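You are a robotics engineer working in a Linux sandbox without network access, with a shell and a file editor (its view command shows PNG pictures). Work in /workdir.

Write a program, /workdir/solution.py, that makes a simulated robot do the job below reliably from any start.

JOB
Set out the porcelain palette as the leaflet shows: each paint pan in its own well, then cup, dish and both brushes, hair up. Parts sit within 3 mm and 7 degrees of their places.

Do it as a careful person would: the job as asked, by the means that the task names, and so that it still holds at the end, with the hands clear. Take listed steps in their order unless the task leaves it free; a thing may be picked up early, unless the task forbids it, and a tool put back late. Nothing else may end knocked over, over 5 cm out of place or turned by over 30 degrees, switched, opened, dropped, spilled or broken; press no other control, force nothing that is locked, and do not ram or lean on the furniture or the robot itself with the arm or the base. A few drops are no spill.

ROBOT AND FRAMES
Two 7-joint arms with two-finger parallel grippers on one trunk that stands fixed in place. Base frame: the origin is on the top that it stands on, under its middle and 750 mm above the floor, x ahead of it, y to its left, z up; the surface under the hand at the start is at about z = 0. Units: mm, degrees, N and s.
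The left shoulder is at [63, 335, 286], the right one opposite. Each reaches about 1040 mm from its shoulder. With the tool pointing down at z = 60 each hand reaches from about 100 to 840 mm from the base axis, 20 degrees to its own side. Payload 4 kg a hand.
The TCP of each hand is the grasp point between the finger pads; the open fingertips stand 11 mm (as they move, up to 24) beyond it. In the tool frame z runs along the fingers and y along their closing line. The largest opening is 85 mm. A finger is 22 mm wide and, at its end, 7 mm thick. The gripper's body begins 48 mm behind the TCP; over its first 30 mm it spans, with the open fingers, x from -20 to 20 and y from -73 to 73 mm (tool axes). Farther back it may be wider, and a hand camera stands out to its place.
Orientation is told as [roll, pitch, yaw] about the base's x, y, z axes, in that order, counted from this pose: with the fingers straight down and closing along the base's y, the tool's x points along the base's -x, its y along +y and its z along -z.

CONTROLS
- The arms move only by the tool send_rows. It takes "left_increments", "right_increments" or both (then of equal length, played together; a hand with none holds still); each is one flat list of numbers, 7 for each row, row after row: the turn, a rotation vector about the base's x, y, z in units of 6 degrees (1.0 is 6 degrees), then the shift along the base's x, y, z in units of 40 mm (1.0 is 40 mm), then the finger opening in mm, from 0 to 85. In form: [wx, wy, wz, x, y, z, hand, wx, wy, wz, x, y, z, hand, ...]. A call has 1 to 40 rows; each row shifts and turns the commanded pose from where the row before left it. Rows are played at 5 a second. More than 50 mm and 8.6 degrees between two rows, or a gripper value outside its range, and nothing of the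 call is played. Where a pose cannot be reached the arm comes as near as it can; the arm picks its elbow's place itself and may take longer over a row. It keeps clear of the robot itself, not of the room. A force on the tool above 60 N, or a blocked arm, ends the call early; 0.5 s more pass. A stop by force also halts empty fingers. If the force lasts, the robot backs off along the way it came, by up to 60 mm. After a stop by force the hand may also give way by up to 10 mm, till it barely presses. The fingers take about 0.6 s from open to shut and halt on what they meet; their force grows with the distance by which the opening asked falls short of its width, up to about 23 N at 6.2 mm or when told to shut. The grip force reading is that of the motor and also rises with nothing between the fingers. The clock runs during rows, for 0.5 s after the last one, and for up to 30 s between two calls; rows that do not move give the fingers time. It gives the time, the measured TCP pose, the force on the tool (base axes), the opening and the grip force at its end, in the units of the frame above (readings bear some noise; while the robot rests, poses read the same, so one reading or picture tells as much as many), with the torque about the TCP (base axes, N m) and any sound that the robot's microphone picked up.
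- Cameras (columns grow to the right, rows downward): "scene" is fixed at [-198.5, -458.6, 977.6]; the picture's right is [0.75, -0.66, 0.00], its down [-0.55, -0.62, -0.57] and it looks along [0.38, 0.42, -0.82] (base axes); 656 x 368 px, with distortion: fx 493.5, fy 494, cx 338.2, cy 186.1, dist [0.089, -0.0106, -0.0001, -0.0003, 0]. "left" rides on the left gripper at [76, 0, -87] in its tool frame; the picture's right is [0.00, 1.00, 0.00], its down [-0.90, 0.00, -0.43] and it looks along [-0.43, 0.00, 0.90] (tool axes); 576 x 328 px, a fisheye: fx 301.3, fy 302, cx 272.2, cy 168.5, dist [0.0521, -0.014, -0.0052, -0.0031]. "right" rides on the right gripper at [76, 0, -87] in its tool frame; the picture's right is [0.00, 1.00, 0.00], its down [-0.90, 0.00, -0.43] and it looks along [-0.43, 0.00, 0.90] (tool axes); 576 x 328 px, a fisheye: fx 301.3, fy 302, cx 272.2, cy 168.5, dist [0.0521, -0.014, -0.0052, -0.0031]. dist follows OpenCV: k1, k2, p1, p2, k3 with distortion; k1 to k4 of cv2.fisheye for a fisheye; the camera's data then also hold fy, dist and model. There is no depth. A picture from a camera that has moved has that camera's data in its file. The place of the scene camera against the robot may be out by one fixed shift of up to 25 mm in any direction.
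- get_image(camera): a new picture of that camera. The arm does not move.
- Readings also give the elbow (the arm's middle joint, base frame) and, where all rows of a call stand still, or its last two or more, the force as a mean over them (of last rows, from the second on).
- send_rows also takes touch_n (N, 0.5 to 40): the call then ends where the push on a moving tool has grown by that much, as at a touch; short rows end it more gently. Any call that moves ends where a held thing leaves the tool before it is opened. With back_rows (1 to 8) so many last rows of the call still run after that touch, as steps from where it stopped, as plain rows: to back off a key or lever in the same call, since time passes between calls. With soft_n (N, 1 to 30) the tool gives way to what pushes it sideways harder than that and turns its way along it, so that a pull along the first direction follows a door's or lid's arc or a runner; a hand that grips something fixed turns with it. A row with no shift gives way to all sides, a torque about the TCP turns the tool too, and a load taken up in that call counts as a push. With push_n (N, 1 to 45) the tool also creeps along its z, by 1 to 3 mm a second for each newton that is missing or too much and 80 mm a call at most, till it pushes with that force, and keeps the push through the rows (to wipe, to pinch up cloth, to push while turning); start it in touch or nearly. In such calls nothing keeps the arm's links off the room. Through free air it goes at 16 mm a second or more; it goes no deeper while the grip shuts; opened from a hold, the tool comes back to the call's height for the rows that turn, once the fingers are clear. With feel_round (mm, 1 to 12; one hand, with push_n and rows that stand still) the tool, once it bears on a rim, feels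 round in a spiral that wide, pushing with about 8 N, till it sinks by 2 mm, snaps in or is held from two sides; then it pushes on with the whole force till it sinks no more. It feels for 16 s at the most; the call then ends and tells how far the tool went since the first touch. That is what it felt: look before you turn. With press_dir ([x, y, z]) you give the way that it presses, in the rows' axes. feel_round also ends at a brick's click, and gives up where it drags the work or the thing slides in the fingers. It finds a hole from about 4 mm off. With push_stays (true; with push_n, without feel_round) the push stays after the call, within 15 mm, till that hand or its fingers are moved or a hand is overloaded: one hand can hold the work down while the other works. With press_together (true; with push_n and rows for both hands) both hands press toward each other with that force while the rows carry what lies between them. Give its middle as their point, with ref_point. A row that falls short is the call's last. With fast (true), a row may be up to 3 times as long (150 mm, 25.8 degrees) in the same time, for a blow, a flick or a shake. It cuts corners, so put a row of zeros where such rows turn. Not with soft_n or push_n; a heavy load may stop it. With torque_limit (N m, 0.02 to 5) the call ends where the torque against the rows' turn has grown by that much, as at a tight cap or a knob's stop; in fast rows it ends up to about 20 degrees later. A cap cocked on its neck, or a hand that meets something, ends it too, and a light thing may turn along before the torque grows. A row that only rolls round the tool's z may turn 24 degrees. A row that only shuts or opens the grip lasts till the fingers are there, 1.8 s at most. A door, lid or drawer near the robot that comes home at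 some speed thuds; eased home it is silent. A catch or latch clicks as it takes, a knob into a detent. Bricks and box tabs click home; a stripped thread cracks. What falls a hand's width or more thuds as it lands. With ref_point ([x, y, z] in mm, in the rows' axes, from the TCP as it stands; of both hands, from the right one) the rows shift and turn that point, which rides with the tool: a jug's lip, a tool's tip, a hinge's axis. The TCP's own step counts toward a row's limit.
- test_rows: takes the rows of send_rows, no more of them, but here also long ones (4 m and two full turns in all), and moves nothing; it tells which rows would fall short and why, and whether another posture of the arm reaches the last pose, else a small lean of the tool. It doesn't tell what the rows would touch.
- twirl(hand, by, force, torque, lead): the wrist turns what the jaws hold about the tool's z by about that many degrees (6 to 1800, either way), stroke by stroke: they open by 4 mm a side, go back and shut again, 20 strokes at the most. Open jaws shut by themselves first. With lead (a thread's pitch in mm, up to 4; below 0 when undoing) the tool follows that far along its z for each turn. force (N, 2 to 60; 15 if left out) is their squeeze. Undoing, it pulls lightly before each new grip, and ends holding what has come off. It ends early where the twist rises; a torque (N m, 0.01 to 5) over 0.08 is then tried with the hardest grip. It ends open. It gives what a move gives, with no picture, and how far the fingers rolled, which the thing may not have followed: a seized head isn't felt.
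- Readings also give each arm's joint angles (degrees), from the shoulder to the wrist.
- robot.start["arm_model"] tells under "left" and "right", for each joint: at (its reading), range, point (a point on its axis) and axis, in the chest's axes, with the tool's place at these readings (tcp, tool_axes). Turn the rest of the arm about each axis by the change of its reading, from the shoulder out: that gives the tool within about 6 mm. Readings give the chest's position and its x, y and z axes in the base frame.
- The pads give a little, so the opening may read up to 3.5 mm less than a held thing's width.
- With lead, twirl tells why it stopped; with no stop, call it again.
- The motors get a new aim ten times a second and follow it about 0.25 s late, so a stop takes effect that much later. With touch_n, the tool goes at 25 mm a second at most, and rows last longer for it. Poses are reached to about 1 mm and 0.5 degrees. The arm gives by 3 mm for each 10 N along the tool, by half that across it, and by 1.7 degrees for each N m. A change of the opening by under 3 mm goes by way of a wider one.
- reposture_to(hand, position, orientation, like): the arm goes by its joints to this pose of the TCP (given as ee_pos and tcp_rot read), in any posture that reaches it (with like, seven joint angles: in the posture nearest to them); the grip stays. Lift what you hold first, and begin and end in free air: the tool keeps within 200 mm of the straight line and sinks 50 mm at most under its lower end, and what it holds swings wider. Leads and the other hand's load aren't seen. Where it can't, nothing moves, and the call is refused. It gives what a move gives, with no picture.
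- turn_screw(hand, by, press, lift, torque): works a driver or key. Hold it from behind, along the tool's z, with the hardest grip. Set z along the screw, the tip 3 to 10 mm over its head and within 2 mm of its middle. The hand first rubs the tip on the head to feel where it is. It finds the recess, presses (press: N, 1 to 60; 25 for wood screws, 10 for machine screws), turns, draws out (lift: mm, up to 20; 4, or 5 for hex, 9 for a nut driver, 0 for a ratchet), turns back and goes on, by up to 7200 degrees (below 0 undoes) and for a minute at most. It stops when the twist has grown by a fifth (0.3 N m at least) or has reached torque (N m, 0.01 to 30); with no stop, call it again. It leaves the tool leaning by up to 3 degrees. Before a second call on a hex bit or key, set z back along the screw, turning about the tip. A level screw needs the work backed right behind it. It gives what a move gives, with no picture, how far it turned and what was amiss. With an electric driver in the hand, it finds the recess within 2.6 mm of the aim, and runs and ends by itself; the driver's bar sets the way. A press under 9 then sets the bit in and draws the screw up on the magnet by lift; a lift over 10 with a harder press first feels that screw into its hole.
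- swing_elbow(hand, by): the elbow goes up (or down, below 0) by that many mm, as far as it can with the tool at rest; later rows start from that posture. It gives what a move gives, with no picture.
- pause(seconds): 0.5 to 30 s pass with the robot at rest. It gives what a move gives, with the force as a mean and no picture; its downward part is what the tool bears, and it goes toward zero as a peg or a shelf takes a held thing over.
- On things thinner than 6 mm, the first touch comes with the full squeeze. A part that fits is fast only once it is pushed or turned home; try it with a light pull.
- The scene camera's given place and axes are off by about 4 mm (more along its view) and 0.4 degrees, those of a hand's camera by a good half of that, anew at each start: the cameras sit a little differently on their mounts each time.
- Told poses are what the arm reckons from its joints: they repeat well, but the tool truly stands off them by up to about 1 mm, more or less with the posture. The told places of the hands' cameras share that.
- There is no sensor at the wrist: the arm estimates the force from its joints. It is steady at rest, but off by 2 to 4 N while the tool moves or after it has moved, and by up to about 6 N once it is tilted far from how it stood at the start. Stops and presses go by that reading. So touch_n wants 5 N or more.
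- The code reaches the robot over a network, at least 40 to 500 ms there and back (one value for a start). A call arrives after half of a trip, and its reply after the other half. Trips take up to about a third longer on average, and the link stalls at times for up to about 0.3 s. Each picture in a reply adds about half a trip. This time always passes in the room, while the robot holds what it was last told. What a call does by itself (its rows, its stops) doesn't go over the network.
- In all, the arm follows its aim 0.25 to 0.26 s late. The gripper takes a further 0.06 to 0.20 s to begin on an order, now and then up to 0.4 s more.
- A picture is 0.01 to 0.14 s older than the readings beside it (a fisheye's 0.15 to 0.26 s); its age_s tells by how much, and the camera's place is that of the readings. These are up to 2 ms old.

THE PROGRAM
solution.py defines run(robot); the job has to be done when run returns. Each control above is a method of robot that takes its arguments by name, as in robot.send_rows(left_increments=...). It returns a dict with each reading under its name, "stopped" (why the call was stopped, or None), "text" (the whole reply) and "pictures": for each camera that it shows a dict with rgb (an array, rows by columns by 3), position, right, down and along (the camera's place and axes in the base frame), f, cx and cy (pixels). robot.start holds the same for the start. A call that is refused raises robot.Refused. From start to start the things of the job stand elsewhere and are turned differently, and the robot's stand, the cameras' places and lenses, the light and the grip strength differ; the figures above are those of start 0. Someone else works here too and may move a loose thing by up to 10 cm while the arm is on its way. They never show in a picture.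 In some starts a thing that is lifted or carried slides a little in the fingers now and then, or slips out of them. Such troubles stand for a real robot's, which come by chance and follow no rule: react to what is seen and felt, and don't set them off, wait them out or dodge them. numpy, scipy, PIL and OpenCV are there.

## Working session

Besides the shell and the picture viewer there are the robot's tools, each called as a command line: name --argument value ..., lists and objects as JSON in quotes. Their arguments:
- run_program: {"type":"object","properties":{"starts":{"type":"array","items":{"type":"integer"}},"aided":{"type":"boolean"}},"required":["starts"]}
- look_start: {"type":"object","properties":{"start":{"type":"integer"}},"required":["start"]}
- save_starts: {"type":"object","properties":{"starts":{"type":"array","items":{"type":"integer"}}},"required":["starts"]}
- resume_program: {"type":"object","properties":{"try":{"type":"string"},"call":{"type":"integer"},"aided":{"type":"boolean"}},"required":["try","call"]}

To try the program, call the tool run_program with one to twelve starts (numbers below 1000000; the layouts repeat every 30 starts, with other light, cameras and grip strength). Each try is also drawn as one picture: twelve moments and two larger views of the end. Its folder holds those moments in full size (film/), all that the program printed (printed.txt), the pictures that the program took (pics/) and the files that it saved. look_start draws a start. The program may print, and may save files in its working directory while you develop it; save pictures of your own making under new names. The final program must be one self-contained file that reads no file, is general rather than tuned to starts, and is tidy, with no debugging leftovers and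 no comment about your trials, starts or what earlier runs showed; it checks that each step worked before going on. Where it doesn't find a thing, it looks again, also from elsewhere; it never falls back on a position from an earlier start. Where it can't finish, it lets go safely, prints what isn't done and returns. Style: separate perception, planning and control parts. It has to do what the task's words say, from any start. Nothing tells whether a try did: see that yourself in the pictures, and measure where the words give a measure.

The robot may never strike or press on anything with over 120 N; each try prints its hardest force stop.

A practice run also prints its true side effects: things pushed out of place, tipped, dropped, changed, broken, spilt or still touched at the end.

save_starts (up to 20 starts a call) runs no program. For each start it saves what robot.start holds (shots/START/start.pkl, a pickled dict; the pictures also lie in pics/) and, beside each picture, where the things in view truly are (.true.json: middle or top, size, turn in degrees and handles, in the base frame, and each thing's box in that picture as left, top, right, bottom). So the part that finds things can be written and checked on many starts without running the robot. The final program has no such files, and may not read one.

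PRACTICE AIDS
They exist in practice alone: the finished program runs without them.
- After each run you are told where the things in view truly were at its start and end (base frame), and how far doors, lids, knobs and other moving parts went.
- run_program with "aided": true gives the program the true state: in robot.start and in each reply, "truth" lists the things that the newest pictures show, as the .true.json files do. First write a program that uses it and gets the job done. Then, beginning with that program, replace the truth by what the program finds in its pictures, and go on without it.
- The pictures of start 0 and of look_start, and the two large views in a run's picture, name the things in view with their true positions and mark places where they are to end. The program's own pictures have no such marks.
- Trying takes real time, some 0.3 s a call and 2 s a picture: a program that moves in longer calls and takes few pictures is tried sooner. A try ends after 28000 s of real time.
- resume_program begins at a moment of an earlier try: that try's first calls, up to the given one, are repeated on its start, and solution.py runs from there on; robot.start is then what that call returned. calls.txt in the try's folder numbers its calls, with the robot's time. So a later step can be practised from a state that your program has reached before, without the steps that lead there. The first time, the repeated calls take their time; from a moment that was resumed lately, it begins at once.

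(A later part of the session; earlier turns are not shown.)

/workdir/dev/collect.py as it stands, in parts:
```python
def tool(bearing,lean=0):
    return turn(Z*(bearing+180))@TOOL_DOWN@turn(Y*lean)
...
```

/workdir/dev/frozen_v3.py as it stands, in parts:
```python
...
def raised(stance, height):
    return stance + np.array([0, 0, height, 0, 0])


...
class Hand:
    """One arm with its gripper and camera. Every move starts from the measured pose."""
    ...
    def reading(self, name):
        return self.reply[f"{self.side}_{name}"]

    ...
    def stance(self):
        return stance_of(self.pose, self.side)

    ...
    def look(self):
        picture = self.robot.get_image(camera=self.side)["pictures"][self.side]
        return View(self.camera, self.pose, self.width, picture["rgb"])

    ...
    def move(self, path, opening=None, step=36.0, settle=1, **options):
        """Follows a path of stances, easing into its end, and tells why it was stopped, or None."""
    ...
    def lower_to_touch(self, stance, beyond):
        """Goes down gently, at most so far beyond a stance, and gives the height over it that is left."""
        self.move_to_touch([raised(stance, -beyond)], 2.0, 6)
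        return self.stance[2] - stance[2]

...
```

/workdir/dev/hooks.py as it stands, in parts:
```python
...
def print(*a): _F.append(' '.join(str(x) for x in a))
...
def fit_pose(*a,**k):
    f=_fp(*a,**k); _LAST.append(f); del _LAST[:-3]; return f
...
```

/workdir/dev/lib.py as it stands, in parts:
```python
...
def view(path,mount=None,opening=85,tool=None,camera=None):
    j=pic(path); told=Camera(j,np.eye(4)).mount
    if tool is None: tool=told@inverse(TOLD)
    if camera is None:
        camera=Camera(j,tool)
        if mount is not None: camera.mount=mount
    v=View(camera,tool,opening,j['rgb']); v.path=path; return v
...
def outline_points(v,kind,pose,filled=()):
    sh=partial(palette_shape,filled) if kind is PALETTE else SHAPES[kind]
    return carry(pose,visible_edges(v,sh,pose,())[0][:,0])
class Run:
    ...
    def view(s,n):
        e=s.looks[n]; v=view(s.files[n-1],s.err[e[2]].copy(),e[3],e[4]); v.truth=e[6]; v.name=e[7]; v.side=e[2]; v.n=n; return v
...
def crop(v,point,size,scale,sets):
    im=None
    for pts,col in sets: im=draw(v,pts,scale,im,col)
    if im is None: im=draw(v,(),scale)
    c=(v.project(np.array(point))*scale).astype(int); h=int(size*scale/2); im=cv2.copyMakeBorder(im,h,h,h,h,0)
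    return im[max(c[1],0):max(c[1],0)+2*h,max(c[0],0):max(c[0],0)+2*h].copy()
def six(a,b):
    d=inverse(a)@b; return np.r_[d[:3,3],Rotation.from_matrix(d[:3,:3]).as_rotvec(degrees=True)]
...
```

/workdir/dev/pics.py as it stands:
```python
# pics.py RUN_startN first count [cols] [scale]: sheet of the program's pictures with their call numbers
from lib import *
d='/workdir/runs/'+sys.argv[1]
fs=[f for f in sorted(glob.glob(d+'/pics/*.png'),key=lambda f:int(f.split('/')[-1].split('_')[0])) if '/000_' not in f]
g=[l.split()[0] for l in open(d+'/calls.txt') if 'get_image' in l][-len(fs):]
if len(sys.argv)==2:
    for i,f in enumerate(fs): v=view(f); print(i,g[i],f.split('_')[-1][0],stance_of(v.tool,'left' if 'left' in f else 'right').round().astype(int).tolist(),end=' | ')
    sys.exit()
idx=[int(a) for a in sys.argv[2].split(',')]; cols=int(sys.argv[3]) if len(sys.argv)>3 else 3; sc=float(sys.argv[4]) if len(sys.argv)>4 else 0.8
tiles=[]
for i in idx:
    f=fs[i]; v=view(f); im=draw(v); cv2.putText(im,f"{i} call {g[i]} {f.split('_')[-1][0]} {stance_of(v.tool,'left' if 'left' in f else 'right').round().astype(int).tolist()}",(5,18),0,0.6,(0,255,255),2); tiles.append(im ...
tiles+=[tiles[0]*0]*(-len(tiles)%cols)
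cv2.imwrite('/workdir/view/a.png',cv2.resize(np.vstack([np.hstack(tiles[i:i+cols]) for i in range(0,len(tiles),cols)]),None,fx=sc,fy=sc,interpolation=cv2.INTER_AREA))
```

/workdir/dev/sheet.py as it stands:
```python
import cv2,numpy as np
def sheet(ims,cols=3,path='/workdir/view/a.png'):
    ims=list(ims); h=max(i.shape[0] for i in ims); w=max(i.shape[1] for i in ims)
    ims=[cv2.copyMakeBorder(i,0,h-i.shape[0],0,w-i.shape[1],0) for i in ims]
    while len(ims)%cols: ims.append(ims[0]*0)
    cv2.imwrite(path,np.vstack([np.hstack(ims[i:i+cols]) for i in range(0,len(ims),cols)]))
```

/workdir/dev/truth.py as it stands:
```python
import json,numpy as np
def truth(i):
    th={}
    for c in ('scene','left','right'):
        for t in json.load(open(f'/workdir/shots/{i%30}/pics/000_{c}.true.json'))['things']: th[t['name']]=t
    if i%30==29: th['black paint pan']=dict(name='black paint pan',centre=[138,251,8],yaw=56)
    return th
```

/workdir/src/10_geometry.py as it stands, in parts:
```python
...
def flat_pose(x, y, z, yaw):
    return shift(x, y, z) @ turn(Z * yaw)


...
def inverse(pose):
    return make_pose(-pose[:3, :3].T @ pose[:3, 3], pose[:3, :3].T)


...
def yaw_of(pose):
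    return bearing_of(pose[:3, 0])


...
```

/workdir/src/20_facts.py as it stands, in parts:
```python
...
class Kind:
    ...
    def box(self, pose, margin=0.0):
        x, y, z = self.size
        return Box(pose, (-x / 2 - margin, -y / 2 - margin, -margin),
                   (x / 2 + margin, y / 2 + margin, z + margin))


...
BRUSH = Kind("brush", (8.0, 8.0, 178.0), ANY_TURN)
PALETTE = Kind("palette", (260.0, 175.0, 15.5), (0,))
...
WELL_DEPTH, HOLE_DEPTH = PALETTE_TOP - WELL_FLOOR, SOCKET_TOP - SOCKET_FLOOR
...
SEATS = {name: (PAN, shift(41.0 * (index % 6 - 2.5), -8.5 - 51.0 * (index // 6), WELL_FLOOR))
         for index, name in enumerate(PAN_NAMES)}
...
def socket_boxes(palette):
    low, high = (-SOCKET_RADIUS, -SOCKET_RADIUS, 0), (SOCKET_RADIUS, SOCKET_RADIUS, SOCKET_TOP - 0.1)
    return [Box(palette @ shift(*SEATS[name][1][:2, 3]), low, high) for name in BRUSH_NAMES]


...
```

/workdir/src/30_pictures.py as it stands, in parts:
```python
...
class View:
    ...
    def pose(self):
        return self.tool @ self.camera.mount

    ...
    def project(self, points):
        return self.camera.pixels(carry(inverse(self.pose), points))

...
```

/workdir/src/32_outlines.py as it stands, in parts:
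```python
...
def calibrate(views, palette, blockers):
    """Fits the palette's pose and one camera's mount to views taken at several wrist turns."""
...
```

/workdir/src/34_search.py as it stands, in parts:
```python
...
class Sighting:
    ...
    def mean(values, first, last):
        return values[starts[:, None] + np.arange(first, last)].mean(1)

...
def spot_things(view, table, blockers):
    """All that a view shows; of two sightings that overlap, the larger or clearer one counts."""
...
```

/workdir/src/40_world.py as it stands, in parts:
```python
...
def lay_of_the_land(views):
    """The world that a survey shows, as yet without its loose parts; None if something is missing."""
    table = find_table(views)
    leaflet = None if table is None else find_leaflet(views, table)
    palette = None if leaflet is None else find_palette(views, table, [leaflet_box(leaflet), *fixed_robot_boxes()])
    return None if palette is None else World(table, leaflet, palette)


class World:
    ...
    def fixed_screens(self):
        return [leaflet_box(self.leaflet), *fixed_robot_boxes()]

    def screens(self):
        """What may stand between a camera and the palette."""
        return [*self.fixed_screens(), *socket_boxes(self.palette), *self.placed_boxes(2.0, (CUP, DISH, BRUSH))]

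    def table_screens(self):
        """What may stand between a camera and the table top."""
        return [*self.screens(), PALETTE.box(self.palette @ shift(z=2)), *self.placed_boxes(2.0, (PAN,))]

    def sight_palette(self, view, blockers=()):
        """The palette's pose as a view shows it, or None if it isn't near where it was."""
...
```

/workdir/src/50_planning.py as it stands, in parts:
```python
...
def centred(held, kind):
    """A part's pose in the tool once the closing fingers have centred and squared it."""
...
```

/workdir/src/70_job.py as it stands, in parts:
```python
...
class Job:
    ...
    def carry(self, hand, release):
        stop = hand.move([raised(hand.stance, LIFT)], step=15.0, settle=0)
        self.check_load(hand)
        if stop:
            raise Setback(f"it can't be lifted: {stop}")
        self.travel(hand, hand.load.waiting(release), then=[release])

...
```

View /workdir/view/a.png

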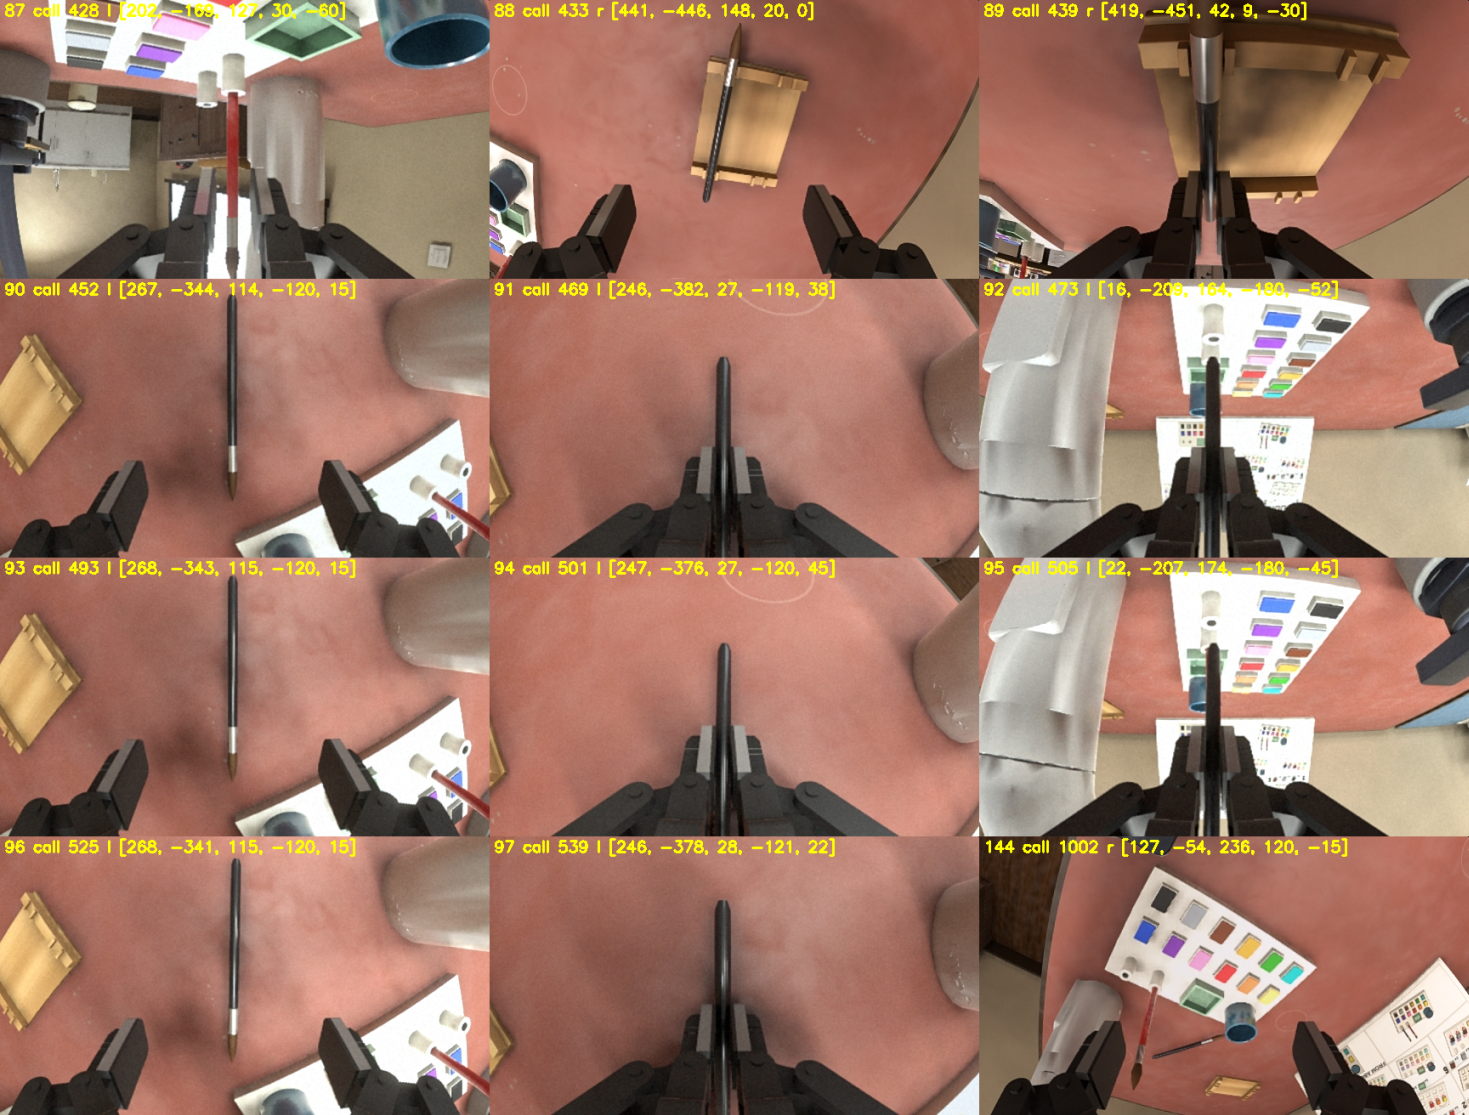

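```bash
cd /workdir/dev && for r in 032_start103 025_start43; do echo; echo $r; python3 pics.py $r | tr '|' '\n' | tail -18 | tr '\n' '|' | tr -d ','; done; echo; sed -n 452,492p ../runs/037_start133/calls.txt | tr '\n' ';'; cat > ../solution.py <<'EOF'
def run(robot):
    print("\n".join(l for l in robot.start["text"].splitlines() if not l.startswith(("right_", "chest"))), robot.start["stopped"])
EOF
```

```text
032_start103
 82 362 r [451 -497 148 20 0] | 83 368 r [427 -500 42 9 -30] | 84 381 l [267 -343 116 -120 15] | 85 387 l [245 -381 28 -120 30] | 86 391 l [197 -170 155 30 -60] | 87 398 l [205 -167 124 30 -61] | 88 405 l [208 -166 124 30 -61] | 89 412 l [204 -167 124 30 -60] | 90 417 r [442 -445 148 20 0] | 91 423 r [418 -452 43 10 -30] | 92 436 l [269 -341 116 -120 15] | 93 456 l [247 -377 26 -120 45] | 94 460 l [23 -206 172 -180 -45] | 95 467 l [15 -207 142 -180 -45] | 96 474 l [15 -208 143 -180 -45] | 97 479 r [311 -161 234 0 -15] | 98 482 r [128 -54 236 120 -16] | 
025_start43
 99 416 r [452 -493 147 20 0] | 100 422 r [426 -498 43 10 -30] | 101 434 l [268 -341 116 -120 15] | 102 440 l [245 -382 27 -120 30] | 103 444 l [196 -171 154 30 -60] | 104 450 l [203 -168 123 30 -60] | 105 455 r [442 -444 147 20 0] | 106 461 r [419 -448 44 10 -30] | 107 473 l [267 -345 116 -120 15] | 108 493 l [250 -379 26 -121 45] | 109 497 l [22 -207 174 -180 -45] | 110 503 l [14 -207 143 -180 -45] | 111 508 r [312 -160 235 0 -15] | 112 511 r [129 -53 235 120 -15] | 113 514 r [289 -153 120 -40 0] | 114 517 r [288 -159 120 40 0] | 115 520 r [291 -159 120 100 0] | 
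452 814.3 s get_image;453 814.8 s test_rows;454 814.9 s test_rows;455 815.1 s test_rows;456 815.2 s test_rows;457 820.6 s send_rows;458 820.8 s test_rows;459 820.9 s test_rows;460 821.0 s test_rows;461 821.3 s test_rows;462 821.4 s test_rows;463 821.6 s test_rows;464 821.8 s test_rows;465 827.2 s send_rows;466 828.3 s send_rows;467 830.9 s send_rows;468 832.5 s send_rows;469 832.6 s get_image;470 834.3 s send_rows;471 834.5 s test_rows;472 843.1 s send_rows;473 843.2 s get_image;474 845.3 s send_rows;475 846.5 s send_rows;476 848.2 s send_rows;477 865.4 s send_rows;478 866.7 s send_rows;479 868.3 s send_rows;480 868.5 s test_rows;481 875.1 s send_rows;482 876.3 s send_rows;483 880.2 s send_rows;484 882.4 s send_rows;485 884.0 s send_rows;486 885.8 s send_rows;487 887.0 s send_rows;488 888.9 s send_rows;489 889.1 s test_rows;490 894.3 s send_rows;491 894.5 s test_rows;492 899.9 s send_rows;
```

```bash
cd /workdir && cat > solution.py <<'EOF'
def run(robot):
    print("\n".join(l for l in robot.start["text"].splitlines() if not l.startswith(("right_", "chest"))), robot.start["stopped"])
    robot.get_image(camera="left")
    r = robot.send_rows(left_increments=[0,0,0,0,0,0,0]*2, push_n=8, feel_round=3.5, press_dir=[0,0,-1])
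    print("\n".join(l for l in r["text"].splitlines() if not l.startswith(("right_", "chest"))))
    robot.get_image(camera="left")
EOF
```

```text
(no output)
```

resume_program --try "037_start133" --call 476

```text
start 133: the program ran to its end; ended at 866 s after 3 calls; force stops 0; side effects: pa brush quill is still touched; picture: runs/038_start133/film.png
truly, at the start (base frame, mm): porcelain palette middle [189.0, -160.0, 23.0], turned 177.0 degrees; yellow paint pan middle [390.0, -356.0, 8.0], turned -54.0 degrees; orange paint pan middle [330.0, -20.0, 8.0], turned -67.0 degrees; red paint pan middle [232.0, -492.0, 8.0], turned -121.0 degrees; pink paint pan middle [463.0, -138.0, 8.0], turned -3.0 degrees; purple paint pan middle [116.0, 40.0, 8.0], turned 69.0 degrees; blue paint pan middle [478.0, -206.0, 8.0], turned 108.0 degrees; teal paint pan middle [421.0, 108.0, 8.0], turned 130.0 degrees; green paint pan middle [198.0, -394.0, 8.0], turned 81.0 degrees; ochre paint pan middle [297.0, -399.0, 8.0], turned -101.0 degrees; brown paint pan middle [373.0, -272.0, 8.0], turned -82.0 degrees; grey paint pan middle [471.0, -61.0, 8.0], turned -95.0 degrees; black paint pan middle [371.0, 223.0, 8.0], turned -7.0 degrees; water cup middle [344.0, 70.0, 25.0], turned 159.0 degrees; mixing dish middle [164.0, 173.0, 10.0], turned 79.0 degrees; red mop brush middle [445.0, -497.0, 20.0], turned -80.0 degrees
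truly, at the end (base frame, mm): porcelain palette middle [189.0, -160.0, 23.0], turned 177.0 degrees; yellow paint pan middle [292.0, -157.0, 17.0], turned -3.0 degrees; orange paint pan middle [251.0, -155.0, 17.0], turned -3.0 degrees; red paint pan middle [210.0, -153.0, 17.0], turned -3.0 degrees; pink paint pan middle [169.0, -151.0, 17.0], turned -3.0 degrees; purple paint pan middle [128.0, -149.0, 17.0], turned -3.0 degrees; blue paint pan middle [87.0, -147.0, 17.0], turned 177.0 degrees; teal paint pan middle [294.0, -106.0, 17.0], turned 177.0 degrees; green paint pan middle [254.0, -104.0, 17.0], turned 177.0 degrees; ochre paint pan middle [213.0, -102.0, 17.0], turned -3.0 degrees; brown paint pan middle [171.0, -99.0, 17.0], turned -3.0 degrees; grey paint pan middle [131.0, -98.0, 17.0], turned 178.0 degrees; black paint pan middle [90.0, -95.0, 17.0], turned -3.0 degrees; water cup middle [278.0, -217.0, 35.0], turned 157.0 degrees; mixing dish middle [205.0, -213.0, 20.0], turned 87.0 degrees; red mop brush middle [131.0, -208.0, 105.0], turned 121.0 degrees
time_s: 848.2
left_ee_pos: [62.0, -207.5, 120.1]
left_tcp_rot: [-0.1, -52.1, 0.3]
left_contact_force: [1.7, -2.4, 1.9]
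left_ft_torque: [0.15, 0.42, 0.15]
left_grip_width: 8.0
left_gripper_force: 28.0
left_joint angles: [96.4, 63.3, -37.5, 73.0, 71.1, 100.0, 32.7]
left_elbow: [25.0, -42.1, 479.1]
left joints allow a turn about the tool's z of: [140.0, -70.0]
stopped in row 5 (left hand): the force on the tool changed by as much as was asked; the commanded pose now lies on the row's line, as far along as the tool got stopped in row 5 (left hand): the force on the tool changed by as much as was asked; the commanded pose now lies on the row's line, as far along as the tool got
time_s: 865.6
left_ee_pos: [61.0, -208.8, 116.2]
left_tcp_rot: [-0.6, -52.3, 2.0]
left_contact_force: [1.4, -0.9, 7.8]
left_mean force: [0.97, -1.59, 7.98]
left_ft_torque: [0.13, -0.12, 0.09]
left_grip_width: 8.0
left_gripper_force: 27.9
left_joint angles: [97.4, 63.7, -35.5, 71.4, 69.7, 99.7, 32.6]
left_elbow: [18.0, -43.0, 475.0]
left joints allow a turn about the tool's z of: [140.0, -60.0]
the left tool went since the first touch: [-1.0, -1.1, -3.4]
```

```bash
cd /workdir/dev && cat > tmp.py <<'EOF'
from lib import *
fs=sorted(glob.glob('/workdir/runs/038_start133/pics/*left.png')); print(fs)
def nth(d,i): return [f for f in sorted(glob.glob(f'/workdir/runs/{d}/pics/*.png'),key=lambda f:int(f.split('/')[-1].split('_')[0])) if '/000_' not in f][i]
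P=flat_pose(189,-160,0,177.1); tiles=[]
for f in [nth('037_start133',92),*fs[-2:],nth('037_start133',95),nth('032_start103',94),nth('025_start43',109)]:
    v=view(f,opening=8)
    scr=socket_boxes(P)+[SEATS[k][0].box(P@SEATS[k][1],2) for k in ('cup','dish','red brush')]
    fp=fit_pose(v,partial(palette_shape,list(SEATS)[:15]),P,(6,6,5,0.6,0.6,2),(16,10,5,3,2),scr)
    print(f[-30:],six(P,fp.pose),fp.agreeing,fp.in_view,v.eye)
    im=crop(v,carry(P@SEATS['black brush'][1],Z*30),130,4,[(outline_points(v,PALETTE,fp.pose,list(SEATS)[:15]),(0,255,0))]); tiles.append(im)
cv2.imwrite('/workdir/view/a.png',np.vstack([np.hstack(tiles[:3]),np.hstack(tiles[3:])]))
EOF
python3 tmp.py
```

```text
['/workdir/runs/038_start133/pics/528_left.png', '/workdir/runs/038_start133/pics/530_left.png']
037_start133/pics/523_left.png [ 1.67  0.22  0.98  0.02  0.16 -0.02] 394 447 [ -99.8 -209.5  156.8]
038_start133/pics/528_left.png [ 2.09  0.45  0.72 -0.02  0.15 -0.06] 369 450 [ -52.4 -208.1  113.4]
038_start133/pics/530_left.png [ 1.95  0.68  0.92 -0.05  0.2  -0.1 ] 353 454 [ -53.5 -212.3  109.6]
037_start133/pics/556_left.png [ 1.79  0.17  1.51  0.03  0.12 -0.01] 383 453 [ -93.5 -206.9  181.4]
032_start103/pics/507_left.png [-0.24  1.84 -0.47  0.39  0.16 -0.05] 379 419 [ -92.3 -206.2  178.8]
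/025_start43/pics/549_left.png [ 1.06  2.65  4.38  0.08  0.22 -0.35] 442 510 [ -92.8 -206.9  181.8]
```

View /workdir/view/a.png

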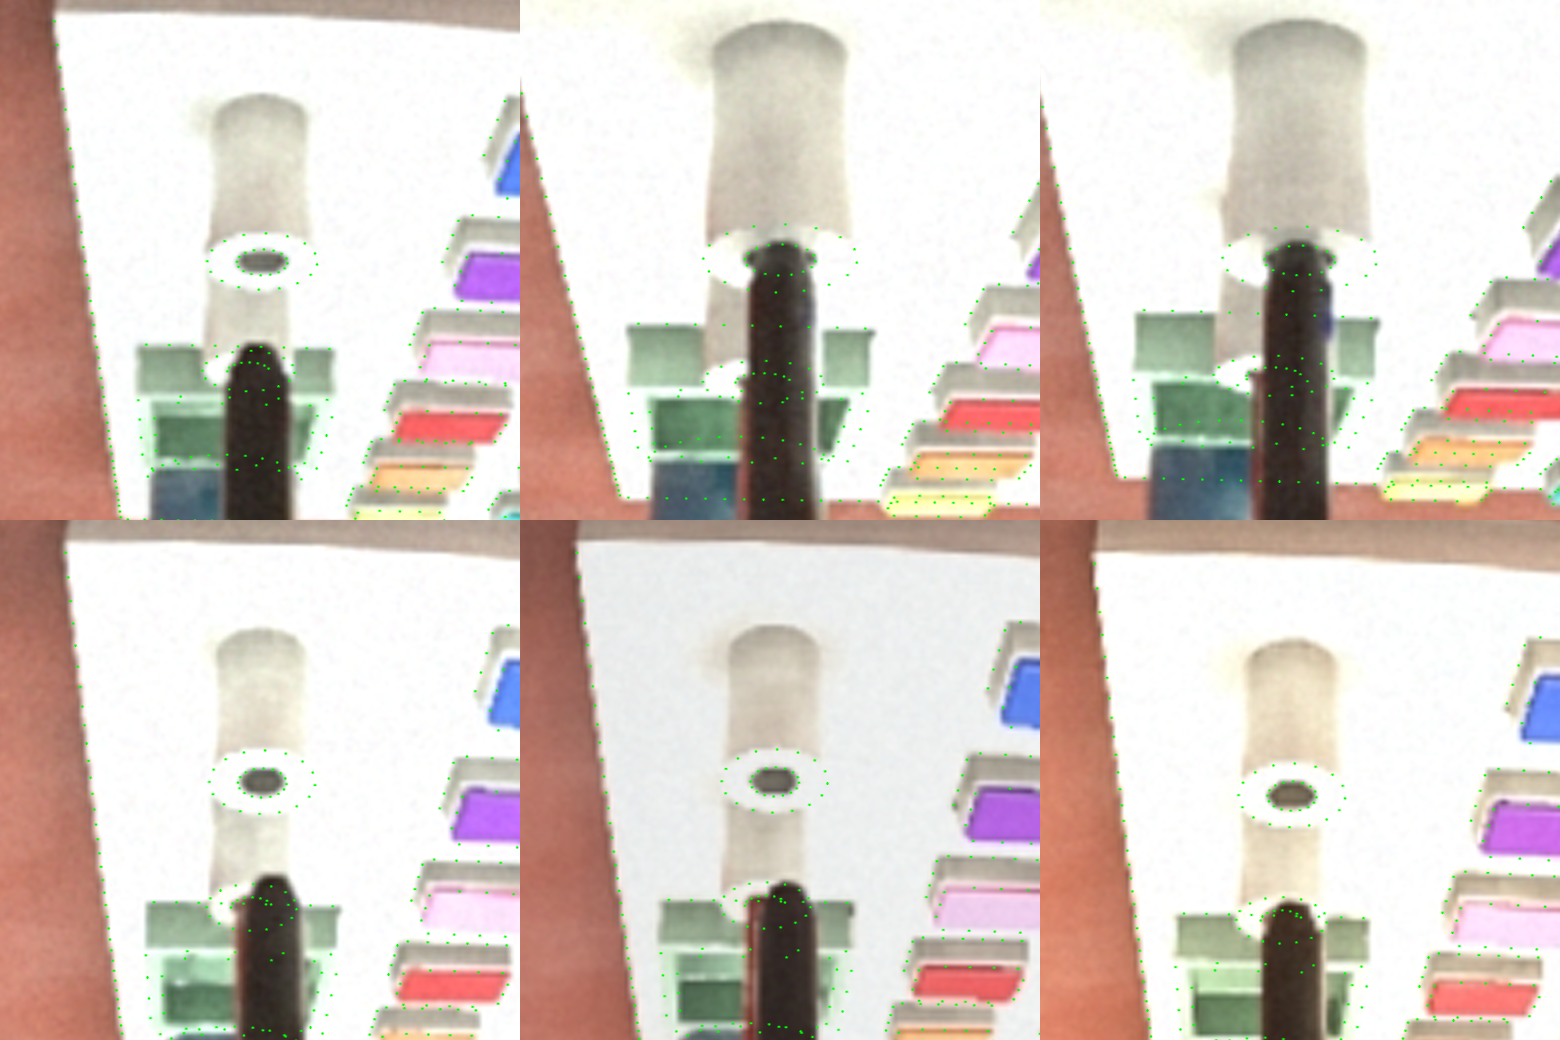

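```bash
cd /workdir/dev && cat > tmp.py <<'EOF'
from lib import *
def fl(d): return [f for f in sorted(glob.glob(f'/workdir/runs/{d}/pics/*.png'),key=lambda f:int(f.split('/')[-1].split('_')[0])) if '/000_' not in f]
def butt_pixel(v,guess):
    c=v.project(guess); col=v.rgb[int(c[1])-25:int(c[1])+25,int(round(c[0]))-1:int(round(c[0]))+2,0].mean(1)
    g=-np.gradient(ndimage.gaussian_filter1d(col,0.8)); k=np.flatnonzero(col<0.5*(col[:12].min()+col[-12:].mean())); k=max(k[np.flatnonzero(np.diff(np.r_[-5,k])>1)]); k=k-2+np.argmax(g[k-2:k+2])
    return c[1],int(c[1])-25+k+0.5*(g[k-1]-g[k+1])/(g[k-1]-2*g[k]+g[k+1])
for d,gi,ai in (('037_start133',91,92),('037_start133',94,95),('032_start103',93,94),('025_start43',108,109)):
    fs=fl(d); sv=[view(f) for f in fs[:10]]; W=lay_of_the_land(sv)
    cal=[f for f in fs[10:22] if 'left' in f][:4]; vs=[view(f) for f in cal]
    c=calibrate(vs,flat_pose(189,-160,0,177),W.fixed_screens())
    print(d,'cal',c.palette[:3,3],round(yaw_of(c.palette),2),six(vs[0].camera.mount,c.mount),c.supports)
    W.palette=c.palette; W.placed=list(SEATS)[:15]
    v0=view(fs[gi-1],c.mount); s=[s for s in spot_things(v0,W.table,W.table_screens()) if s.name=='black brush'][0]
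    g=view(fs[gi],c.mount,8); held=centred(inverse(g.tool)@s.pose,BRUSH)
    print('  brush',s.pose[:3,3],'butt row exp/seen',butt_pixel(g,carry(g.tool@held,0*Z)))
    a=view(fs[ai],c.mount,8); p=W.sight_palette(a,[BRUSH.box(a.tool@held,2)])
    free=fit_pose(a,partial(palette_shape,W.placed),p,(6,6,5,0.6,0.6,2),(5,3,2),W.screens())
    hole=carry(SEATS['black brush'][1],Z*HOLE_DEPTH)
    print('  hole by cal',carry(c.palette,hole),'aim view',carry(p,hole),'free fit',carry(free.pose,hole),'butt',carry(a.tool@held,0*Z),butt_pixel(a,carry(a.tool@held,0*Z)))
EOF
python3 tmp.py
```

```text
037_start133 cal [ 188.52 -161.8     0.  ] 177.02 [-0.42  0.95  2.49  0.31  0.08 -0.13] [0.97 0.98 0.99 0.96]
  brush [ 208.82 -446.08    4.  ] butt row exp/seen (np.float64(95.77828262017645), np.float64(91.34730130434036))
  hole by cal [  85.98 -208.03   46.  ] aim view [  86.66 -206.83   45.88] free fit [  86.73 -206.76   46.07] butt [  39.05 -208.98   89.38] (np.float64(95.77828262017628), np.float64(91.15226252377033))
037_start133 cal [ 188.52 -161.8     0.  ] 177.02 [-0.42  0.95  2.49  0.31  0.08 -0.13] [0.97 0.98 0.99 0.96]
  brush [ 209.42 -442.91    4.  ] butt row exp/seen (np.float64(104.14228962235902), np.float64(100.35048598051071))
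  hole by cal [  85.98 -208.03   46.  ] aim view [  86.57 -206.76   46.14] free fit [  86.57 -206.67   46.46] butt [  44.04 -206.9    96.54] (np.float64(104.14228962235912), np.float64(100.34653037786484))
032_start103 cal [ 189.88 -160.62    0.  ] 177.25 [ 0.47  1.5   0.63  0.1   0.03 -0.06] [0.8  0.93 0.94 0.72]
  brush [ 209.29 -442.87    4.  ] butt row exp/seen (np.float64(105.17500607560798), np.float64(101.71147918701172))
  hole by cal [  87.52 -207.26   46.  ] aim view [  87.46 -207.57   46.07] free fit [  87.39 -207.34   46.32] butt [  46.   -205.67   96.11] (np.float64(105.17500607560808), np.float64(101.9137974306941))
025_start43 cal [ 189.3 -161.3    0. ] 176.95 [-0.26 -2.75  3.02  0.03  0.17  0.01] [0.97 0.92 0.95 0.88]
  brush [ 208.87 -444.68    4.  ] butt row exp/seen (np.float64(107.60241711622467), np.float64(105.53040289878845))
  hole by cal [  86.7 -207.4   46. ] aim view [  86.68 -207.93   46.49] free fit [  86.69 -207.95   46.32] butt [  43.81 -207.27   96.23] (np.float64(107.6024171162246), np.float64(106.15398100018501))
```

```bash
cd /workdir && cp dev/frozen_v3.py solution.py && cat >> solution.py <<'EOF'


def run(robot):
    hand = Hand(robot, "left"); hand.asked_opening = 0.0
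    top = hand.stance.copy(); target = raised(top, -30.3)
    for dx, dy in [(1, 0), (2, 0), (3, 0), (4, 0), (5, 0), (6, 0), (7, 0), (8, 0), (-2, 0), (-3.5, 0), (4, 1), (4, 2), (4, 3), (4, -1), (4, -2), (4, -3)]:
        aim = target + (dx, dy, 0, 0, 0)
        t0 = hand.reply["time_s"]
        hand.move([np.r_[hand.stance[:2], top[2] + 3, hand.stance[3:]], raised(aim, 33.3)], step=4.0, settle=0)
        h = hand.lower_to_touch(aim, 5)
        print(dx, dy, round(h, 1), (hand.stance - aim).round(1), hand.reading("contact_force"), hand.width, round(hand.reply["time_s"] - t0, 1))
    hand.look()
EOF
```

```text
(no output)
```

resume_program --try "037_start133" --call 476

```text
start 133: the program ran to its end; ended at 958 s after 34 calls; force stops 0; side effects: pa brush quill is still touched; picture: runs/039_start133/film.png
truly, at the start (base frame, mm): porcelain palette middle [189.0, -160.0, 23.0], turned 177.0 degrees; yellow paint pan middle [390.0, -356.0, 8.0], turned -54.0 degrees; orange paint pan middle [330.0, -20.0, 8.0], turned -67.0 degrees; red paint pan middle [232.0, -492.0, 8.0], turned -121.0 degrees; pink paint pan middle [463.0, -138.0, 8.0], turned -3.0 degrees; purple paint pan middle [116.0, 40.0, 8.0], turned 69.0 degrees; blue paint pan middle [478.0, -206.0, 8.0], turned 108.0 degrees; teal paint pan middle [421.0, 108.0, 8.0], turned 130.0 degrees; green paint pan middle [198.0, -394.0, 8.0], turned 81.0 degrees; ochre paint pan middle [297.0, -399.0, 8.0], turned -101.0 degrees; brown paint pan middle [373.0, -272.0, 8.0], turned -82.0 degrees; grey paint pan middle [471.0, -61.0, 8.0], turned -95.0 degrees; black paint pan middle [371.0, 223.0, 8.0], turned -7.0 degrees; water cup middle [344.0, 70.0, 25.0], turned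 159.0 degrees; mixing dish middle [164.0, 173.0, 10.0], turned 79.0 degrees; red mop brush middle [445.0, -497.0, 20.0], turned -80.0 degrees
truly, at the end (base frame, mm): porcelain palette middle [189.0, -160.0, 23.0], turned 177.0 degrees; yellow paint pan middle [292.0, -157.0, 17.0], turned -3.0 degrees; orange paint pan middle [251.0, -155.0, 17.0], turned -3.0 degrees; red paint pan middle [210.0, -153.0, 17.0], turned -3.0 degrees; pink paint pan middle [169.0, -151.0, 17.0], turned -3.0 degrees; purple paint pan middle [128.0, -149.0, 17.0], turned -3.0 degrees; blue paint pan middle [87.0, -147.0, 17.0], turned 177.0 degrees; teal paint pan middle [294.0, -106.0, 17.0], turned 177.0 degrees; green paint pan middle [254.0, -104.0, 17.0], turned 177.0 degrees; ochre paint pan middle [213.0, -102.0, 17.0], turned -3.0 degrees; brown paint pan middle [171.0, -99.0, 17.0], turned -3.0 degrees; grey paint pan middle [131.0, -98.0, 17.0], turned 178.0 degrees; black paint pan middle [90.0, -95.0, 17.0], turned -3.0 degrees; water cup middle [278.0, -217.0, 35.0], turned 157.0 degrees; mixing dish middle [205.0, -213.0, 20.0], turned 87.0 degrees; red mop brush middle [135.0, -212.0, 105.0], turned 124.0 degrees
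1 0 0.2 [ 0.4  0.4  0.2 -0.   0. ] [0.5, -2.9, 1.0] 8.0 5.8
2 0 0.1 [-0.6  0.   0.1 -0.   0. ] [1.3, -0.8, 1.7] 8.0 7.4
3 0 0.2 [-0.1 -0.1  0.2 -0.   0. ] [0.2, -1.3, 1.6] 8.0 7.4
4 0 0.1 [-0.5 -0.3  0.1 -0.   0. ] [1.6, -1.6, 1.3] 8.0 7.3
5 0 -0.1 [-0.4 -0.2 -0.1 -0.   0. ] [-0.1, -1.5, 2.0] 8.0 7.4
6 0 4.9 [-0.4  0.   4.9 -0.   0. ] [0.3, -2.3, 1.6] 8.0 6.7
7 0 6.9 [-0.8  0.   6.9 -0.  -0.3] [0.2, -2.1, -0.3] 8.0 6.4
8 0 10.7 [-0.3  0.3 10.7  0.1  0.4] [-0.2, -3.3, 0.2] 8.0 5.6
-2 0 30.0 [ 0.5 -0.5 30.   0.  -0.3] [1.1, -3.4, 1.8] 8.0 4.1
-3.5 0 -1.0 [ 0.   0.2 -1.   0.   0.1] [-0.4, -2.7, 0.0] 8.0 5.7
4 1 -4.7 [-0.5 -0.1 -4.7 -0.  -0.1] [-1.1, -2.9, 0.5] 8.0 7.6
4 2 -4.6 [-0.5 -0.1 -4.6 -0.  -0.1] [0.1, -3.0, 2.0] 8.0 7.6
4 3 -4.5 [ 0.5 -0.1 -4.5  0.1  0.6] [0.0, -1.5, 2.0] 8.0 7.7
4 -1 -4.9 [-0.1  0.  -4.9 -0.  -0.1] [1.4, -2.5, 2.0] 8.0 7.6
4 -2 -5.6 [-0.3  0.  -5.6  0.2 -0.2] [-0.5, -1.1, 4.7] 8.0 7.7
4 -3 -5.1 [ 0.6 -0.2 -5.1 -0.3  0.2] [-1.5, -0.7, 2.7] 8.0 7.5
```

```bash
cd /workdir && ls -la . src dev && wc -l src/*.py
```

```text
.:
total 156
drwxr-xr-x  10 agent agent   4096 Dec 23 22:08 .
drwxr-xr-x  22 root  root    4096 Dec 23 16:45 ..
drwxr-xr-x   2 agent agent   4096 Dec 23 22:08 __pycache__
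drwxr-xr-x   2 agent agent   4096 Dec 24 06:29 dev
drwxr-xr-x   2 agent agent   4096 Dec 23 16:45 pics
drwxr-xr-x 171 agent agent   4096 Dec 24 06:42 runs
drwxr-xr-x  32 agent agent   4096 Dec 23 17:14 shots
-rw-r--r--   1 agent agent 114572 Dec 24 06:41 solution.py
drwxr-xr-x   2 agent agent   4096 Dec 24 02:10 src
drwxr-xr-x   3 agent agent   4096 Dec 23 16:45 start0
drwxr-xr-x   2 agent agent   4096 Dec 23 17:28 view

dev:
total 183424
drwxr-xr-x  2 agent agent      4096 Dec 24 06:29 .
drwxr-xr-x 10 agent agent      4096 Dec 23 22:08 ..
-rw-r--r--  1 agent agent      4369 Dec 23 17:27 ba.py
-rw-r--r--  1 agent agent      7344 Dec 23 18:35 ba2.py
-rw-r--r--  1 agent agent       993 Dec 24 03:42 brief.py
-rw-r--r--  1 agent agent      2029 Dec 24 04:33 brushes.py
-rw-r--r--  1 agent agent      1792 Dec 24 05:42 brushes2.py
-rw-r--r--  1 agent agent       454 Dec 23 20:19 build.py
-rw-r--r--  1 agent agent       967 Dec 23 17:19 cam.py
-rw-r--r--  1 agent agent       160 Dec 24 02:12 check.py
-rw-r--r--  1 agent agent      2683 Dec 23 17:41 colfit.py
-rw-r--r--  1 agent agent       800 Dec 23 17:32 collect.py
-rw-r--r--  1 agent agent    109093 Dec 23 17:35 colors.pkl
-rw-r--r--  1 agent agent      1504 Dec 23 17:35 colors.py
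-rw-r--r--  1 agent agent      1158 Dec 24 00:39 drops.py
-rw-r--r--  1 agent agent     23682 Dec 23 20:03 e1.py
-rw-r--r--  1 agent agent      1648 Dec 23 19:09 e_post.py
-rw-r--r--  1 agent agent       303 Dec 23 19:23 ed.py
-rw-r--r--  1 agent agent       503 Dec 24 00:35 endsheet.py
-rw-r--r--  1 agent agent       190 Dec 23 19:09 exp.py
-rw-r--r--  1 agent agent      1610 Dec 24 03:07 exp_release.py
-rw-r--r--  1 agent agent      1239 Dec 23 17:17 explore_base.py
-rw-r--r--  1 agent agent  75166842 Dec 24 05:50 flip.pkl
-rw-r--r--  1 agent agent 109712354 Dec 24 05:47 flip0.pkl
-rw-r--r--  1 agent agent    113147 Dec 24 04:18 frozen_v1.py
-rw-r--r--  1 agent agent    113569 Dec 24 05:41 frozen_v2.py
-rw-r--r--  1 agent agent    113896 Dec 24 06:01 frozen_v3.py
-rw-r--r--  1 agent agent      6170 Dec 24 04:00 hooks.py
-rw-r--r--  1 agent agent      2844 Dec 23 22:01 lib.py
-rw-r--r--  1 agent agent      2132 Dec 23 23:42 lint.py
-rw-r--r--  1 agent agent      2673 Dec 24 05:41 m034.txt
-rw-r--r--  1 agent agent       975 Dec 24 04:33 measure.py
-rw-r--r--  1 agent agent       445 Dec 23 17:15 mont.py
-rw-r--r--  1 agent agent      1151 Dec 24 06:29 pics.py
-rw-r--r--  1 agent agent   2228815 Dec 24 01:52 seat.pkl
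-rw-r--r--  1 agent agent      1893 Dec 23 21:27 seatdata.py
-rw-r--r--  1 agent agent       370 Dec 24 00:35 sheet.py
-rw-r--r--  1 agent agent      2276 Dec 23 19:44 t_brush.py
-rw-r--r--  1 agent agent      1038 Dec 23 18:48 t_cal.py
-rw-r--r--  1 agent agent      1135 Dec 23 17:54 t_crop.py
-rw-r--r--  1 agent agent       837 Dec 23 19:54 t_felt.py
-rw-r--r--  1 agent agent      2418 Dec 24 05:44 t_flip.py
-rw-r--r--  1 agent agent      1814 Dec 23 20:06 t_held.py
-rw-r--r--  1 agent agent      2197 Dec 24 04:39 t_mc.py
-rw-r--r--  1 agent agent      1482 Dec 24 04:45 t_mc2.py
-rw-r--r--  1 agent agent      2148 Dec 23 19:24 t_plan.py
-rw-r--r--  1 agent agent      1457 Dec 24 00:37 t_prior.py
-rw-r--r--  1 agent agent       383 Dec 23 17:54 t_prof.py
-rw-r--r--  1 agent agent      1159 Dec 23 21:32 t_reach.py
-rw-r--r--  1 agent agent      2538 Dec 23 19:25 t_reg.py
-rw-r--r--  1 agent agent      1007 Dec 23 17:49 t_room.py
-rw-r--r--  1 agent agent      1847 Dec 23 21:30 t_seat.py
-rw-r--r--  1 agent agent       747 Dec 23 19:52 t_slide.py
-rw-r--r--  1 agent agent      2279 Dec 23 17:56 t_spot.py
-rw-r--r--  1 agent agent       909 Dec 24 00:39 t_stuck.py
-rw-r--r--  1 agent agent      2106 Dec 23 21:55 t_weak.py
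-rw-r--r--  1 agent agent      1278 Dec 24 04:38 t_x.py
-rw-r--r--  1 agent agent      1725 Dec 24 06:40 tmp.py
-rw-r--r--  1 agent agent       304 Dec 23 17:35 truth.py

src:
total 144
drwxr-xr-x  2 agent agent  4096 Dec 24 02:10 .
drwxr-xr-x 10 agent agent  4096 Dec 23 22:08 ..
-rw-r--r--  1 agent agent   508 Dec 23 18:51 00_head.py
-rw-r--r--  1 agent agent  3592 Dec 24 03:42 10_geometry.py
-rw-r--r--  1 agent agent  4731 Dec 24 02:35 20_facts.py
-rw-r--r--  1 agent agent  5820 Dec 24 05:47 30_pictures.py
-rw-r--r--  1 agent agent 12164 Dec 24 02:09 32_outlines.py
-rw-r--r--  1 agent agent 14131 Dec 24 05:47 34_search.py
-rw-r--r--  1 agent agent  5830 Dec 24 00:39 36_strays.py
-rw-r--r--  1 agent agent 12530 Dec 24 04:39 40_world.py
-rw-r--r--  1 agent agent 23797 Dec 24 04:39 50_planning.py
-rw-r--r--  1 agent agent  6230 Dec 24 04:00 60_control.py
-rw-r--r--  1 agent agent 25128 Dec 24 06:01 70_job.py
    16 src/00_head.py
   122 src/10_geometry.py
   105 src/20_facts.py
   152 src/30_pictures.py
   261 src/32_outlines.py
   274 src/34_search.py
    97 src/36_strays.py
   235 src/40_world.py
   455 src/50_planning.py
   157 src/60_control.py
   530 src/70_job.py
  2404 total
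```

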